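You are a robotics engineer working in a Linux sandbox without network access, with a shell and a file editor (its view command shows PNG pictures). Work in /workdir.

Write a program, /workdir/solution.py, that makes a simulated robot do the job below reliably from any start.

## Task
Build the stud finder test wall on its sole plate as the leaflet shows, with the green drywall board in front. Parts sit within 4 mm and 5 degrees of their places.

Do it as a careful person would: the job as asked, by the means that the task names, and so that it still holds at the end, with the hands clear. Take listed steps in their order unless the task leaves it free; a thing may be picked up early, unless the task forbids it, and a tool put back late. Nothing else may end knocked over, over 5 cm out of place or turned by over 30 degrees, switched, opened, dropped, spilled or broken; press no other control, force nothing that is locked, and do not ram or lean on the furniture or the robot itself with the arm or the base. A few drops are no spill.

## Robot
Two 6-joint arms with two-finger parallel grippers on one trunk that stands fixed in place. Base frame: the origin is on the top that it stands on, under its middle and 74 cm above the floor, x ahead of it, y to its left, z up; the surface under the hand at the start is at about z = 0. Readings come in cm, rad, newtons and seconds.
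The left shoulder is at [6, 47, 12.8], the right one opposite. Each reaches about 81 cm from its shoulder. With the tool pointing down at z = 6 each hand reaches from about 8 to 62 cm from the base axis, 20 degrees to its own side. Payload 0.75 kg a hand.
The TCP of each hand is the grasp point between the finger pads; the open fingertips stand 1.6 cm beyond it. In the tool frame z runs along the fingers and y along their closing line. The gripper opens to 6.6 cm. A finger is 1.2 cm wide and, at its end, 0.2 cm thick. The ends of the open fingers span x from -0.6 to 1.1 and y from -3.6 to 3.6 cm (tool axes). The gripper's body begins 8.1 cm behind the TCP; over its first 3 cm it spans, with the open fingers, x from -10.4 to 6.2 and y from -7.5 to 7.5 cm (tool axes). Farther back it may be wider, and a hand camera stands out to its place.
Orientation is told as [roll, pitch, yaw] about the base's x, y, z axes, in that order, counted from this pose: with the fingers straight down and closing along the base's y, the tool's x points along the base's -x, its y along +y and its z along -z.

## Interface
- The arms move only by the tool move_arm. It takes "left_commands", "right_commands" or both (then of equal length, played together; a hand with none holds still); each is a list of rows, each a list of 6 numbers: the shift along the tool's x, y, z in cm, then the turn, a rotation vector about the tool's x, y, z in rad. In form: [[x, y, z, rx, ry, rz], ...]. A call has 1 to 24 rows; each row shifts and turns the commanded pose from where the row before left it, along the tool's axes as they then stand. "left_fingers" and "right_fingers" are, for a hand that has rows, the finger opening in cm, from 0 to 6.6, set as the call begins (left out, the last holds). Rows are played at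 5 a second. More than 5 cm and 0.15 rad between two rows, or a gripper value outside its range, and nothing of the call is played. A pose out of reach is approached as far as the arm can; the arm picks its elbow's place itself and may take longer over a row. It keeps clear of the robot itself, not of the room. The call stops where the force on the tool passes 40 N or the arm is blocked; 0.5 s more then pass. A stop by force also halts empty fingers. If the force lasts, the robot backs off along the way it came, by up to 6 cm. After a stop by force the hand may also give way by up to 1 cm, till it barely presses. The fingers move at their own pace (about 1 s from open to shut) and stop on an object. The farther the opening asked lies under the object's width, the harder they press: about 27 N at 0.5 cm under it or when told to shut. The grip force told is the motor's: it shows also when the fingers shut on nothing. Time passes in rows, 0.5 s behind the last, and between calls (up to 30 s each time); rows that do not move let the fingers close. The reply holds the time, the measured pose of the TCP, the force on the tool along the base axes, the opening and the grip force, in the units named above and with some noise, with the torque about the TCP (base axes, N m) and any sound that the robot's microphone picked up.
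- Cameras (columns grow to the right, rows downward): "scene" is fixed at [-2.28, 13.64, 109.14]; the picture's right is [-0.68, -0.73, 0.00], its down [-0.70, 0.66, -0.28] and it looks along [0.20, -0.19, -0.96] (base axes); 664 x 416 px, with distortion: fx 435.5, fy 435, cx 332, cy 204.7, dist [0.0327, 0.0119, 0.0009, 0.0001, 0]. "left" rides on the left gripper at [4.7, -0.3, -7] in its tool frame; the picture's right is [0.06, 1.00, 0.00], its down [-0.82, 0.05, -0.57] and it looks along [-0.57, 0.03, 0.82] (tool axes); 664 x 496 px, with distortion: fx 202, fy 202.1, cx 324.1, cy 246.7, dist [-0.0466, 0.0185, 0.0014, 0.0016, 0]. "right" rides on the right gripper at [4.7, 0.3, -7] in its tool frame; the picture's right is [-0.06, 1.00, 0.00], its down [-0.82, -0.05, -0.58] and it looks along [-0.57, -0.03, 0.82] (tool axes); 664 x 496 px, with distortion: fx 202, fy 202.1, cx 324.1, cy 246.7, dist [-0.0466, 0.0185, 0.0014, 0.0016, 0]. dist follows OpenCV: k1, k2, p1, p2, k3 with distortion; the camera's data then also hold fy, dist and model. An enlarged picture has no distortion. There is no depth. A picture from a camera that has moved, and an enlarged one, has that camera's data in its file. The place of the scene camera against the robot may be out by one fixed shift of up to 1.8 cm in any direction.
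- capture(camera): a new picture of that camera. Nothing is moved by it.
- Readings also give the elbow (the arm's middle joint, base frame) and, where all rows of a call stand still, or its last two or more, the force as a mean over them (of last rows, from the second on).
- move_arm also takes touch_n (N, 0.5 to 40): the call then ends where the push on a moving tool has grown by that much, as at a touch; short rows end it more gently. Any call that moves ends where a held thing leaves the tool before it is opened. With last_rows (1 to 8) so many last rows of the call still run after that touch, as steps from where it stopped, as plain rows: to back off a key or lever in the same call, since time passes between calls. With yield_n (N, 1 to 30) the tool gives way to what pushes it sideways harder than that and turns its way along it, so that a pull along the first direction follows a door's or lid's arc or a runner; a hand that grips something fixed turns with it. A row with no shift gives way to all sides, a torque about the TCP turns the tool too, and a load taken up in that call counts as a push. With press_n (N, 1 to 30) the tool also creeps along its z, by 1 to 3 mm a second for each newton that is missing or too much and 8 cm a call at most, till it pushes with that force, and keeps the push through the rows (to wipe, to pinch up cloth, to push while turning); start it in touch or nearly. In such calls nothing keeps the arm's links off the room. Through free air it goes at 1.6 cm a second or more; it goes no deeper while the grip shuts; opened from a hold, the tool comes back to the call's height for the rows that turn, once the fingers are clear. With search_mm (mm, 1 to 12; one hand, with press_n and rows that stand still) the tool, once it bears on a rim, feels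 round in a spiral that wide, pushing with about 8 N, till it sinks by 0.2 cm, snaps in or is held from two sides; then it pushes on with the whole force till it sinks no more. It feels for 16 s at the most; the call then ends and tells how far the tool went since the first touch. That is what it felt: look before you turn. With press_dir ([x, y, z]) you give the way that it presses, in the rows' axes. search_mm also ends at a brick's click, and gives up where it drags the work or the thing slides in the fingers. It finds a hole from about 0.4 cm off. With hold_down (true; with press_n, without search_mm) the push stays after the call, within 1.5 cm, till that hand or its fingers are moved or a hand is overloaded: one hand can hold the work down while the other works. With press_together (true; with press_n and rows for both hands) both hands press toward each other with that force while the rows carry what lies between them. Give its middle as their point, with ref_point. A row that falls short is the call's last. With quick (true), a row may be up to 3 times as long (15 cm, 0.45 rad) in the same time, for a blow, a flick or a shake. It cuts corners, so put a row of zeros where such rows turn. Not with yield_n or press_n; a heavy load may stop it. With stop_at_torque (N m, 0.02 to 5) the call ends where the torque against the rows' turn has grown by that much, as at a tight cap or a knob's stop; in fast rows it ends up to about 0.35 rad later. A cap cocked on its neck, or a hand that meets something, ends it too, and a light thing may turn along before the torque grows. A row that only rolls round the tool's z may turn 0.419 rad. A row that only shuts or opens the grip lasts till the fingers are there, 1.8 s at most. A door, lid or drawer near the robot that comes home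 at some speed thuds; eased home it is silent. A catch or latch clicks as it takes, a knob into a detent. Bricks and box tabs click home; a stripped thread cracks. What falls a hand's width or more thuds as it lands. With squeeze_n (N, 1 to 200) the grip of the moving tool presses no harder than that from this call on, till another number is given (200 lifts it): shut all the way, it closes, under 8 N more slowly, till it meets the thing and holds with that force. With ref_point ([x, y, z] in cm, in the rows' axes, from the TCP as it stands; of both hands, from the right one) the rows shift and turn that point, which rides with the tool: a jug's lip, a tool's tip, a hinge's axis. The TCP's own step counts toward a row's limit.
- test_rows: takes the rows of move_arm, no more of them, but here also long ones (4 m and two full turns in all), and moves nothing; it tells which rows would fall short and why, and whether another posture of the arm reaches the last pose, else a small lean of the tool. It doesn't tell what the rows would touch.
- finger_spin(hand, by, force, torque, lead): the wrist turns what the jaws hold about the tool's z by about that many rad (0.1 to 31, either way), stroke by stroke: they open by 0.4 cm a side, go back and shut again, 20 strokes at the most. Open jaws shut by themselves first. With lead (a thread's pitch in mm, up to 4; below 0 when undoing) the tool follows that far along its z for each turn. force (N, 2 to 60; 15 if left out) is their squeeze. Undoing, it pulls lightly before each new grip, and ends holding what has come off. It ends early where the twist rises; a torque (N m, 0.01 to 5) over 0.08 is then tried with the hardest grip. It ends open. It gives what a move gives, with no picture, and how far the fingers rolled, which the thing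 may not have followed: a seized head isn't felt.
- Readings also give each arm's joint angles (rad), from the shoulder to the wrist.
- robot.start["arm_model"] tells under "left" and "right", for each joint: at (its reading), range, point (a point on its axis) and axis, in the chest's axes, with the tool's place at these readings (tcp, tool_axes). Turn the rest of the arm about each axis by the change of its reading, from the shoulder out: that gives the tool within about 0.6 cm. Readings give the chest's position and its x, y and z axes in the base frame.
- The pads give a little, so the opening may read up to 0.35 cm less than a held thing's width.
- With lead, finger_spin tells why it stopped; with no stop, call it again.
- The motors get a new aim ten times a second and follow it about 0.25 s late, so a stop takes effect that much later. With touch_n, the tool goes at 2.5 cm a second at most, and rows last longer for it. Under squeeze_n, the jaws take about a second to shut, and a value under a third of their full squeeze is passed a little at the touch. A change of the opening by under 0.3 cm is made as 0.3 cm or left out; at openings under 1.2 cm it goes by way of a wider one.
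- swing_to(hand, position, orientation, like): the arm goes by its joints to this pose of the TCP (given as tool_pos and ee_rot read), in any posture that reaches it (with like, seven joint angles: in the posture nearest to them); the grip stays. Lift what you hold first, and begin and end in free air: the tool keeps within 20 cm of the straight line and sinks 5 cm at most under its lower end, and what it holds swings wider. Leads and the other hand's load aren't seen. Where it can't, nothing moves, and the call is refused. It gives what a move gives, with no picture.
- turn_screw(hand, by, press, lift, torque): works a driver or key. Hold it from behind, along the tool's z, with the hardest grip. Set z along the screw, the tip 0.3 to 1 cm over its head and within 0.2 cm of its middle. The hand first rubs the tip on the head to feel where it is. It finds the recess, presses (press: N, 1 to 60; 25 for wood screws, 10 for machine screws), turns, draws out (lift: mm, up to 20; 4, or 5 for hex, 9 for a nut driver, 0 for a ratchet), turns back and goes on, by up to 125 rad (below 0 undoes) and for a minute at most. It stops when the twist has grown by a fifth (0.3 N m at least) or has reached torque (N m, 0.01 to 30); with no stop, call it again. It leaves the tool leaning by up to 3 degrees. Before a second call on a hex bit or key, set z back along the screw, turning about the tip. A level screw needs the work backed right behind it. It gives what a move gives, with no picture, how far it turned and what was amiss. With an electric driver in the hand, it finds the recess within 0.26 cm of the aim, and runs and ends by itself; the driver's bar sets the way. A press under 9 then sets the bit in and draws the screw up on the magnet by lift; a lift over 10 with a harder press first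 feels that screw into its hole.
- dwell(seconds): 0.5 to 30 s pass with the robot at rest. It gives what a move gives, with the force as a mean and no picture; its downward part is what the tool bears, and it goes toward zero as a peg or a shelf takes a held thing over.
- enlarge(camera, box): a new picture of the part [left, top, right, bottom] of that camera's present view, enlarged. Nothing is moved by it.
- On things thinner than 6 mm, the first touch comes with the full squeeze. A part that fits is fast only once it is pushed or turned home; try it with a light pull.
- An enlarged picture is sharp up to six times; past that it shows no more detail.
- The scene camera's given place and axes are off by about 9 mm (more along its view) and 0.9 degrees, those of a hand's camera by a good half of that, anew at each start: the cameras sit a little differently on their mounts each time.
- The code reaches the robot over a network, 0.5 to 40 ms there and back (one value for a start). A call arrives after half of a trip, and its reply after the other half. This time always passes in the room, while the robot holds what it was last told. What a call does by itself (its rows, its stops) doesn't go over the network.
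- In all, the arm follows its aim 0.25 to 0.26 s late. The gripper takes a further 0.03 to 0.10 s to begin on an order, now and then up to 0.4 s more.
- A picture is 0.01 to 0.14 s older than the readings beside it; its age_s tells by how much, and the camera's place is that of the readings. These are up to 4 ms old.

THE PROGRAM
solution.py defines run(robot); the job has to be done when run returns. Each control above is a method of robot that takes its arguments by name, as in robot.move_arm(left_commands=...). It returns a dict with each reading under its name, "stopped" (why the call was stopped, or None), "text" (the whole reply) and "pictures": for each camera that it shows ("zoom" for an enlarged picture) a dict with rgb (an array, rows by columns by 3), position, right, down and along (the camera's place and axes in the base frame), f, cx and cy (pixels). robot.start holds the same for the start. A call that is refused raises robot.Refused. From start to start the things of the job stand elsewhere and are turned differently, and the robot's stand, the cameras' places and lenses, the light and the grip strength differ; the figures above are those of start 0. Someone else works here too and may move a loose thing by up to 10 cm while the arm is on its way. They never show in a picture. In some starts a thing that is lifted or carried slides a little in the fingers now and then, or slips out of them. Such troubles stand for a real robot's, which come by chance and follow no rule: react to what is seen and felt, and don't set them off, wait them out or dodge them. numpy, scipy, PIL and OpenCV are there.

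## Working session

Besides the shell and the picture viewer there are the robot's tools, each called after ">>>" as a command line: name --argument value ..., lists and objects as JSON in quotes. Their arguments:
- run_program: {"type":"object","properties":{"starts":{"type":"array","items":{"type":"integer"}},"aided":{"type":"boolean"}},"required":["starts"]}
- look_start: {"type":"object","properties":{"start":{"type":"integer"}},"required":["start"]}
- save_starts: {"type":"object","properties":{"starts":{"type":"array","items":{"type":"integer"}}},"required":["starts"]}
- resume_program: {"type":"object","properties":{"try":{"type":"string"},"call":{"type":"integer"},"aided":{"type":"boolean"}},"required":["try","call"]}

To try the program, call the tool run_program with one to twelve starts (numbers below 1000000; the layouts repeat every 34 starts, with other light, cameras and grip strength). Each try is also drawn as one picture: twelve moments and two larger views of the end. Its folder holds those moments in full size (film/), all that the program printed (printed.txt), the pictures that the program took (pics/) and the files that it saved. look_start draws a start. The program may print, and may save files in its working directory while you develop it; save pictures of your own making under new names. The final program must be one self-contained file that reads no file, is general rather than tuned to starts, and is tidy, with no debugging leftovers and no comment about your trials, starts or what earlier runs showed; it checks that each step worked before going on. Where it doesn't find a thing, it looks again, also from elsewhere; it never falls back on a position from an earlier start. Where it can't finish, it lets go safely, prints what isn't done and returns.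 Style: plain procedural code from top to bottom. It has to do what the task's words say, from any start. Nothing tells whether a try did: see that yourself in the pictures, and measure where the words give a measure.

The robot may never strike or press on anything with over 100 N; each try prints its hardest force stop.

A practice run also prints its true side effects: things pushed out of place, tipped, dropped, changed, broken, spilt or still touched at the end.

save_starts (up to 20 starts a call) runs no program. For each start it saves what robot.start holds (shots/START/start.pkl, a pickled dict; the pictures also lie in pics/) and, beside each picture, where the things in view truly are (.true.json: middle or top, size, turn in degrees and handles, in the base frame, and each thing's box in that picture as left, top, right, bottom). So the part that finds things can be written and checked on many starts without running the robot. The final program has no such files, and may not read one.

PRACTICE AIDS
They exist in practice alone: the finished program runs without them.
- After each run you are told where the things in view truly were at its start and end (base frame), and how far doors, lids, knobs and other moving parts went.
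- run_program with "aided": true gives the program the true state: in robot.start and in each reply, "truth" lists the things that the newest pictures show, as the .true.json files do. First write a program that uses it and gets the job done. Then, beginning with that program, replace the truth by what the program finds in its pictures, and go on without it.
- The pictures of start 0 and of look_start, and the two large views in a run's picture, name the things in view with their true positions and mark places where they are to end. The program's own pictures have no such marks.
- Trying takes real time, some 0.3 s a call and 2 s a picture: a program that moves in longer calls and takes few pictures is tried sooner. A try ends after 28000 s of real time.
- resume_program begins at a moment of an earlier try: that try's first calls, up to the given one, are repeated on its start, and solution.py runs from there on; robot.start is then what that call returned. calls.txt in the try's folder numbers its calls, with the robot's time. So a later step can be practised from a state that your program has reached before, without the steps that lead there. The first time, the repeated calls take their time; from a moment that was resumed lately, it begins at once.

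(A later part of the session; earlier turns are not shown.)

View /tmp/m1.png

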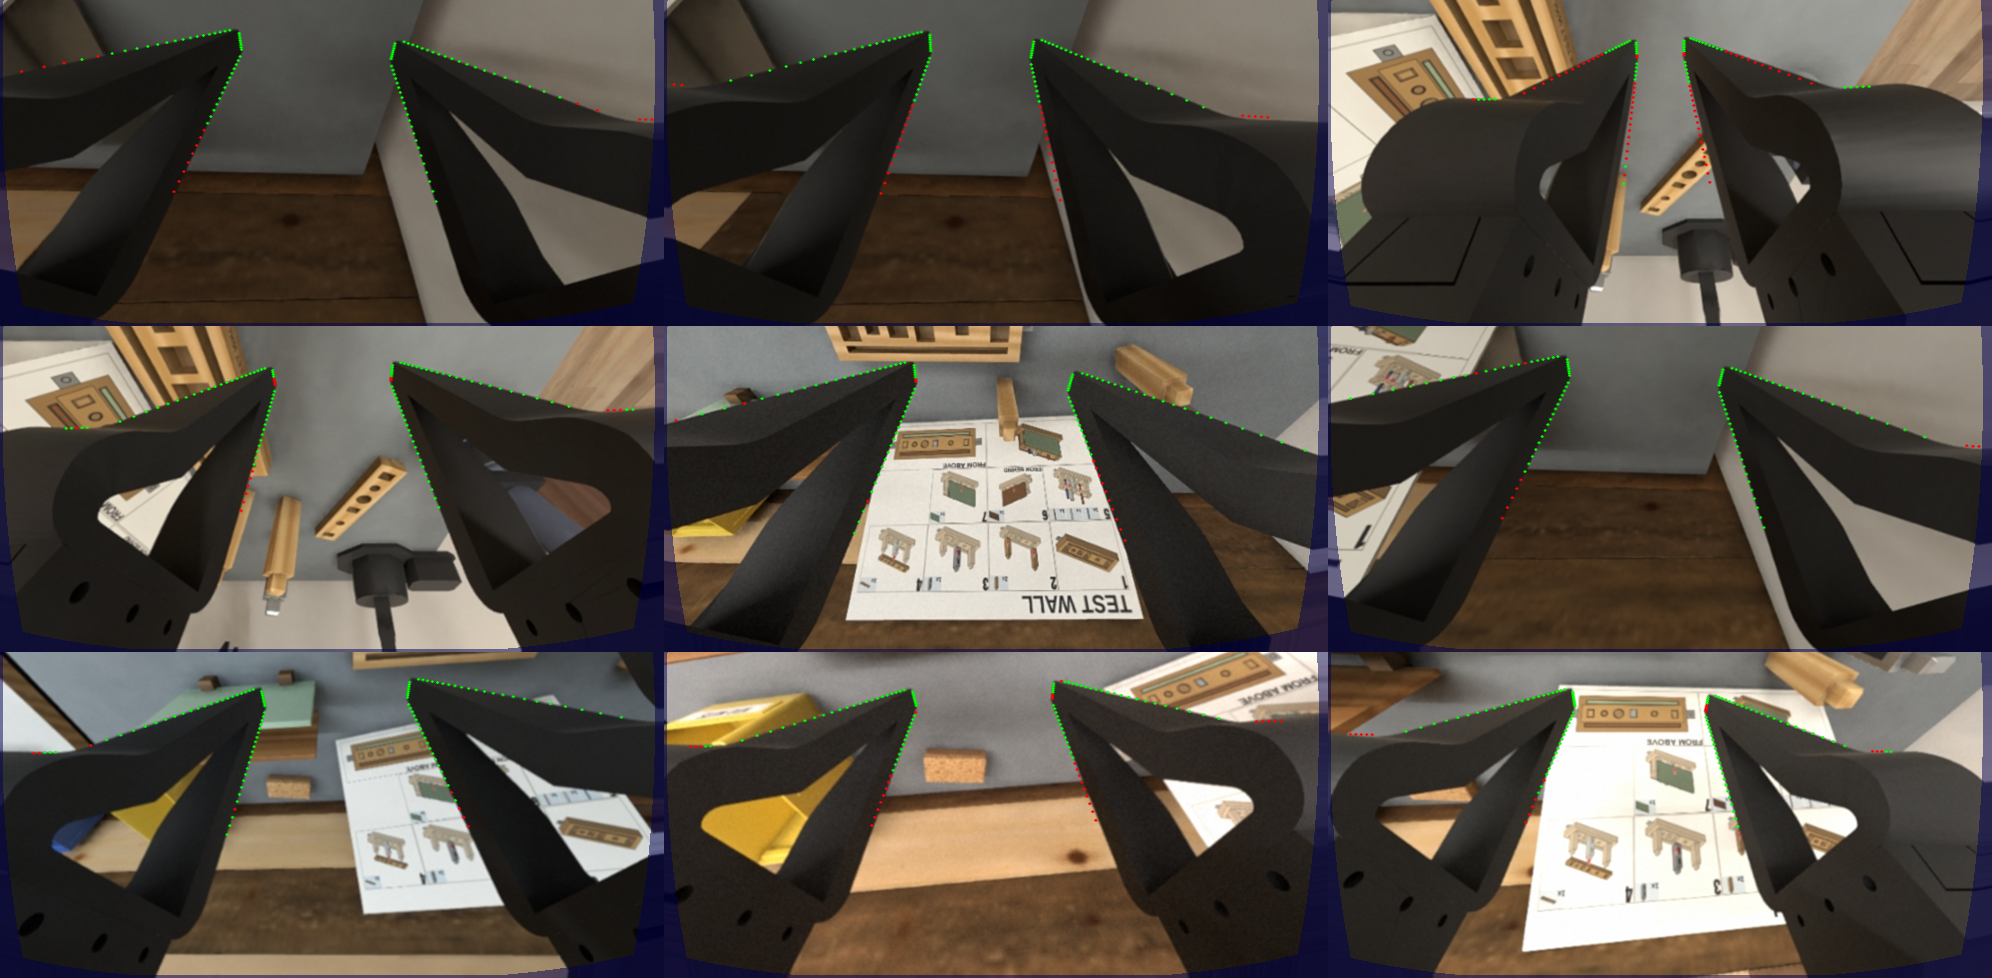

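```bash
cd /workdir && ls -la . dev src runs && cat src/10_head.py src/20_shapes.py
```

```text
.:
total 44
drwxr-xr-x  8 agent agent 4096 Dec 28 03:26 .
drwxr-xr-x 22 root  root  4096 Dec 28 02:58 ..
drwxr-xr-x  2 agent agent 4096 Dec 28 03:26 dev
drwxr-xr-x  2 agent agent 4096 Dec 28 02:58 pics
drwxr-xr-x  7 agent agent 4096 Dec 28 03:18 runs
drwxr-xr-x 42 agent agent 4096 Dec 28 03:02 shots
-rw-r--r--  1 agent agent 5221 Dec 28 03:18 solution.py
drwxr-xr-x  2 agent agent 4096 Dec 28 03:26 src
drwxr-xr-x  3 agent agent 4096 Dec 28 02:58 start0

dev:
total 60
drwxr-xr-x 2 agent agent 4096 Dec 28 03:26 .
drwxr-xr-x 8 agent agent 4096 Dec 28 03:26 ..
-rw-r--r-- 1 agent agent  652 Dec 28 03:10 a1.py
-rw-r--r-- 1 agent agent 1665 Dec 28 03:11 a2.py
-rw-r--r-- 1 agent agent 1221 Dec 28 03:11 a3.py
-rw-r--r-- 1 agent agent  950 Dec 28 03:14 a4.py
-rw-r--r-- 1 agent agent  834 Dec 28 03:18 a5.py
-rw-r--r-- 1 agent agent 1384 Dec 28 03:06 base.py
-rw-r--r-- 1 agent agent 5844 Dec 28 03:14 ef.py
-rw-r--r-- 1 agent agent 2900 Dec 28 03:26 f1.py
-rw-r--r-- 1 agent agent 1108 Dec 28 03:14 kin.py
-rw-r--r-- 1 agent agent 1699 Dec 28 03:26 lib.py
-rw-r--r-- 1 agent agent  735 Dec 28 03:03 mont.py
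-rw-r--r-- 1 agent agent 1126 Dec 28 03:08 vis0.py

runs:
total 28
drwxr-xr-x 7 agent agent 4096 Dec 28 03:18 .
drwxr-xr-x 8 agent agent 4096 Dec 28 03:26 ..
drwxr-xr-x 4 agent agent 4096 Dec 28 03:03 003_start4
drwxr-xr-x 4 agent agent 4096 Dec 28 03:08 004_start4
drwxr-xr-x 4 agent agent 4096 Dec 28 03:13 005_start4
drwxr-xr-x 4 agent agent 4096 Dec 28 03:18 006_start4
drwxr-xr-x 4 agent agent 4096 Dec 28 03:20 007_start4

src:
total 36
drwxr-xr-x 2 agent agent  4096 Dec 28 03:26 .
drwxr-xr-x 8 agent agent  4096 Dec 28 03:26 ..
-rw-r--r-- 1 agent agent  1978 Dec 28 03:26 10_head.py
-rw-r--r-- 1 agent agent  6683 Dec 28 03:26 20_shapes.py
-rw-r--r-- 1 agent agent 13033 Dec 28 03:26 30_vision.py
"""Build the stud finder test wall on its sole plate.

The parts are found by matching edge models in the hand cameras' pictures.  The sole plate is
screwed down, so each picture of it also tells how far that arm's readings are from the truth.
Lengths are in cm, angles in rad, and poses are 4 x 4 matrices in the robot's base frame.
"""
import itertools

import cv2
import numpy as np
from scipy.spatial.transform import Rotation

DEG = np.pi / 180
HANDS = ("left", "right")

# The kit.  The sole plate's x runs from the copper end to the blue end, and its y to the back.
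SOLE_TOP, FLOOR = 3.29, 1.3
STUD_X, SHOULDER_Z, SLOT_Y = 10.915, 11.7, 3.225
COPPER_X, WHITE_X, BLUE_X = -5.458, 3.83, 7.473

# Colours as log(red / green) and log(blue / green), then the spread of each.
COLOURS = {
    "pine": (0.27, -0.52, 0.09, 0.15),
    "steel": (0.0, 0.0, 0.06, 0.08),
    "copper": (0.78, -0.95, 0.2, 0.4),
    "white": (0.02, -0.05, 0.05, 0.08),
    "blue": (-0.9, 0.65, 0.4, 0.25),
    "plywood": (0.48, -0.68, 0.1, 0.2),
    "green": (-0.14, -0.22, 0.06, 0.1),
}


# ---------------------------------------------------------------- poses

def pose(rotation=np.eye(3), position=(0, 0, 0)):
    T = np.eye(4)
    T[:3, :3], T[:3, 3] = rotation, position
    return T


def turn(*vector):
    return cv2.Rodrigues(np.array(vector, float))[0]


def shift(*position):
    return pose(position=position)


def flat(x, y, z, yaw):
    return pose(turn(0, 0, yaw), (x, y, z))


def twist(v):
    return pose(turn(*v[3:]), v[:3])


def untwist(T):
    return np.r_[T[:3, 3], Rotation.from_matrix(T[:3, :3]).as_rotvec()]


def inverse(T):
    return pose(T[:3, :3].T, -T[:3, :3].T @ T[:3, 3])


def apply(T, points):
    return np.asarray(points, float) @ T[:3, :3].T + T[:3, 3]


def unit(v):
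    return v / (np.linalg.norm(v, axis=-1, keepdims=True) + 1e-12)


def yaw_of(T):
    return np.arctan2(T[1, 0], T[0, 0])


def wrap(angle):
    return (angle + np.pi) % (2 * np.pi) - np.pi


# ---------------------------------------------------------------- shapes
# A shape has "edges", "skin" (points on its surface, with normals) and solid "boxes" (middle and
# half size).  An edge sample is a row: point, tangent, the normals of the two faces that meet
# there, a radius (for a pipe's outline) and a flag for edges that are darker on their left.

def line(a, b, normal, other, step, dark=0, radius=0.0):
    a, b = np.array(a, float), np.array(b, float)
    length = np.linalg.norm(b - a)
    count = max(2, round(length / step))
    margin = min(0.12 / length, 0.2)
    along = margin + (1 - 2 * margin) * (np.arange(count) + 0.5) / count
    rest = np.r_[(b - a) / length, normal, other, radius, dark]
    return np.c_[a + np.outer(along, b - a), np.tile(rest, (count, 1))]


def outline(corners, step):
    """A dark patch or a pocket's rim; its corners run anticlockwise as seen from outside."""
    corners = np.array(corners, float)
    normal = unit(np.cross(corners[1] - corners[0], corners[2] - corners[1]))
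    return np.vstack([line(corners[i - 1], corners[i], normal, normal, step, 1) for i in range(4)])


def rectangle(x, y, z, length, width):
    return np.array([(x + a * length / 2, y + b * width / 2, z)
                     for a, b in ((-1, -1), (1, -1), (1, 1), (-1, 1))])


def ring(x, z, radius, facing, hole=False):
    angle = np.arange(14) * np.pi / 7
    out = np.c_[np.cos(angle), np.sin(angle), 0 * angle]
    normal = np.tile((0, 0, facing), (14, 1))
    return np.c_[radius * out + (x, 0, z), np.cross((0, 0, 1), out), normal,
                 normal if hole else out, 0 * angle, 0 * angle + hole]


def block(low, high, step, rims=(-1, 1)):
    """Edges of the solid between two level rectangles, with the rims at its bottom and top."""
    sides = [unit(np.cross(low[i] - low[i - 1], high[i] - low[i])) for i in range(4)]
    edges = [line(low[i], high[i], sides[i], sides[(i + 1) % 4], step) for i in range(4)]
    for facing in rims:
        rim = high if facing > 0 else low
        edges += [line(rim[i - 1], rim[i], (0, 0, facing), sides[i], min(step, 0.7))
                  for i in range(4)]
    return np.vstack(edges)


def cuboid(length, width, bottom, top, step, rims=(-1, 1)):
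    return block(rectangle(0, 0, bottom, length, width), rectangle(0, 0, top, length, width),
                 step, rims)


def box_skin(middle, half, counts):
    rows = []
    for axis, side in itertools.product(range(3), (-1, 1)):
        ticks = [[side] if i == axis else (2 * np.arange(n) + 1) / n - 1
                 for i, n in enumerate(counts)]
        rows += [np.r_[middle + np.multiply(half, p), side * np.eye(3)[axis]]
                 for p in itertools.product(*ticks)]
    return np.array(rows)


def sole_shape():
    pockets = [(x, 0, 2.72, 3.92) for x in (-STUD_X, 0, STUD_X)]
    pockets += [(COPPER_X, 0, 1.9, 1.9), (WHITE_X, 0, 2.8, 2.8), (BLUE_X, 0, 1.9, 1.9)]
    pockets += [(0, y, 24.45, 1.05) for y in (-SLOT_Y, SLOT_Y)]
    edges = [outline(rectangle(x, y, SOLE_TOP, a, b), 0.7) for x, y, a, b in pockets]
    edges.append(outline(rectangle(0, 0, SOLE_TOP, 28.3, 10.1), 0.7) * np.r_[np.ones(13), 0])
    skin = [(x, y, SOLE_TOP, 0, 0, 1) for x in np.linspace(-13, 13, 10) for y in (-4.4, 4.4)]
    skin += [(x, 0, SOLE_TOP, 0, 0, 1) for x in (-13.2, -8.6, -7.4, -3.6, -2.3, 13.2)]
    return dict(kind="sole", colour="pine", edges=np.vstack(edges), skin=np.array(skin),
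                boxes=[((0, 0, SOLE_TOP / 2), (14.15, 5.05, SOLE_TOP / 2))])


def stud_shape(colour):
    edges = [cuboid(2.6, 3.8, 0.24, SHOULDER_Z, 0.6), cuboid(1.6, 2.2, SHOULDER_Z, 12.85, 0.4, [1]),
             block(rectangle(0, 0, 12.85, 1.6, 2.2), rectangle(0, 0, 13.3, 1.0, 1.6), 0.4, [1])]
    body = ((0, 0, SHOULDER_Z / 2), (1.3, 1.9, SHOULDER_Z / 2))
    return dict(kind="stud", colour=colour, edges=np.vstack(edges),
                skin=box_skin(*body, (2, 2, 6)), boxes=[body, ((0, 0, 12.3), (0.8, 1.1, 0.6))])


def plate_shape():
    edges = [cuboid(26, 4.6, 0, 1.8, 0.7)]
    edges += [outline(rectangle(x, 0, 1.8, 1.75, 2.38), 0.5) for x in (-STUD_X, 0, STUD_X)]
    edges += [ring(x, 1.8, radius, 1, hole=True)
              for x, radius in ((COPPER_X, 0.89), (WHITE_X, 1.345), (BLUE_X, 0.89))]
    skin = [(x, y, 1.8, 0, 0, 1) for x in np.linspace(-12.4, 12.4, 10) for y in (-1.8, 1.8)]
    skin += [(x, 0, 1.8, 0, 0, 1) for x in (-8.8, -7.5, -3.6, -2)]
    return dict(kind="plate", colour="pine", edges=np.vstack(edges), skin=np.array(skin),
                boxes=[((0, 0, 0.9), (13, 2.3, 0.9))])


def pipe_shape(colour, radius, bore):
    none = (0, 0, 0)
    edges = [line((0, 0, 0), (0, 0, 15.8), none, none, 0.6, 0, r) for r in (-radius, radius)]
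    edges += [ring(0, 0, radius, -1), ring(0, 15.8, radius, 1), ring(0, 15.8, bore, 1, hole=True)]
    skin = [(0, 0, z, 0, 0, 0) for z in np.linspace(3.5, 14.5, 16)]
    return dict(kind="pipe", colour=colour, edges=np.vstack(edges), skin=np.array(skin),
                boxes=[((0, 0, 7.9), (radius, radius, 7.9))])


def board_shape(colour):
    edges = [cuboid(24, 0.9, 0.2, 12.8, 0.7),
             block(rectangle(0, 0, 12.8, 24, 0.9), rectangle(0, 0, 13, 23.7, 0.6), 0.7, [1])]
    body = ((0, 0, 6.5), (12, 0.45, 6.5))
    return dict(kind="board", colour=colour, edges=np.vstack(edges),
                skin=box_skin(*body, (8, 1, 4)), boxes=[body])


def leaflet_shape():
    corners = np.array([(-21, -9.65, 0), (21, -9.65, 0), (21, 3.75, 26.5), (-21, 3.75, 26.5)])
    edges = outline(corners, 1.5) * np.r_[np.ones(13), 0]
    middle = corners.mean(0)
    skin = np.c_[middle + 0.96 * (edges[::2, :3] - middle), edges[::2, 6:9]]
    boxes = [((0, 0.253 * z, z + 1.1), (21, 9.65 - 0.253 * z, 1.1)) for z in np.arange(12) * 2.2]
    return dict(kind="leaflet", colour="white", edges=edges, skin=skin, boxes=boxes)


FINGER = dict(tip=(0.55, 0.0, 1.6), heel=(-0.55, 0.0, 1.6), outer=(0.55, 0.2, 1.6),
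              knee=(1.8, 1.7, -3.9), inner=(-1.5, 0.2, -4.0))


def finger_points(opening, side):
    """Corners of a finger's outline in the tool frame."""
    return {name: np.array((x, side * (opening / 2 + y), z)) for name, (x, y, z) in FINGER.items()}


def fingers_shape(opening):
    edges, none = [], (0, 0, 0)
    for side in (-1, 1):
        p = finger_points(opening, side)
        pieces = [(p["knee"], p["outer"], 0.25), (p["tip"], p["heel"], 0.12),
                  (p["heel"], p["inner"], 0.25),
                  (p["knee"] + (0, side * 1.0, 0), p["knee"] + (0, side * 0.2, 0), 0.15)]
        edges += [line(*(a, b)[::side], none, none, step, 1) for a, b, step in pieces]
    return dict(kind="fingers", edges=np.vstack(edges), boxes=[])
```

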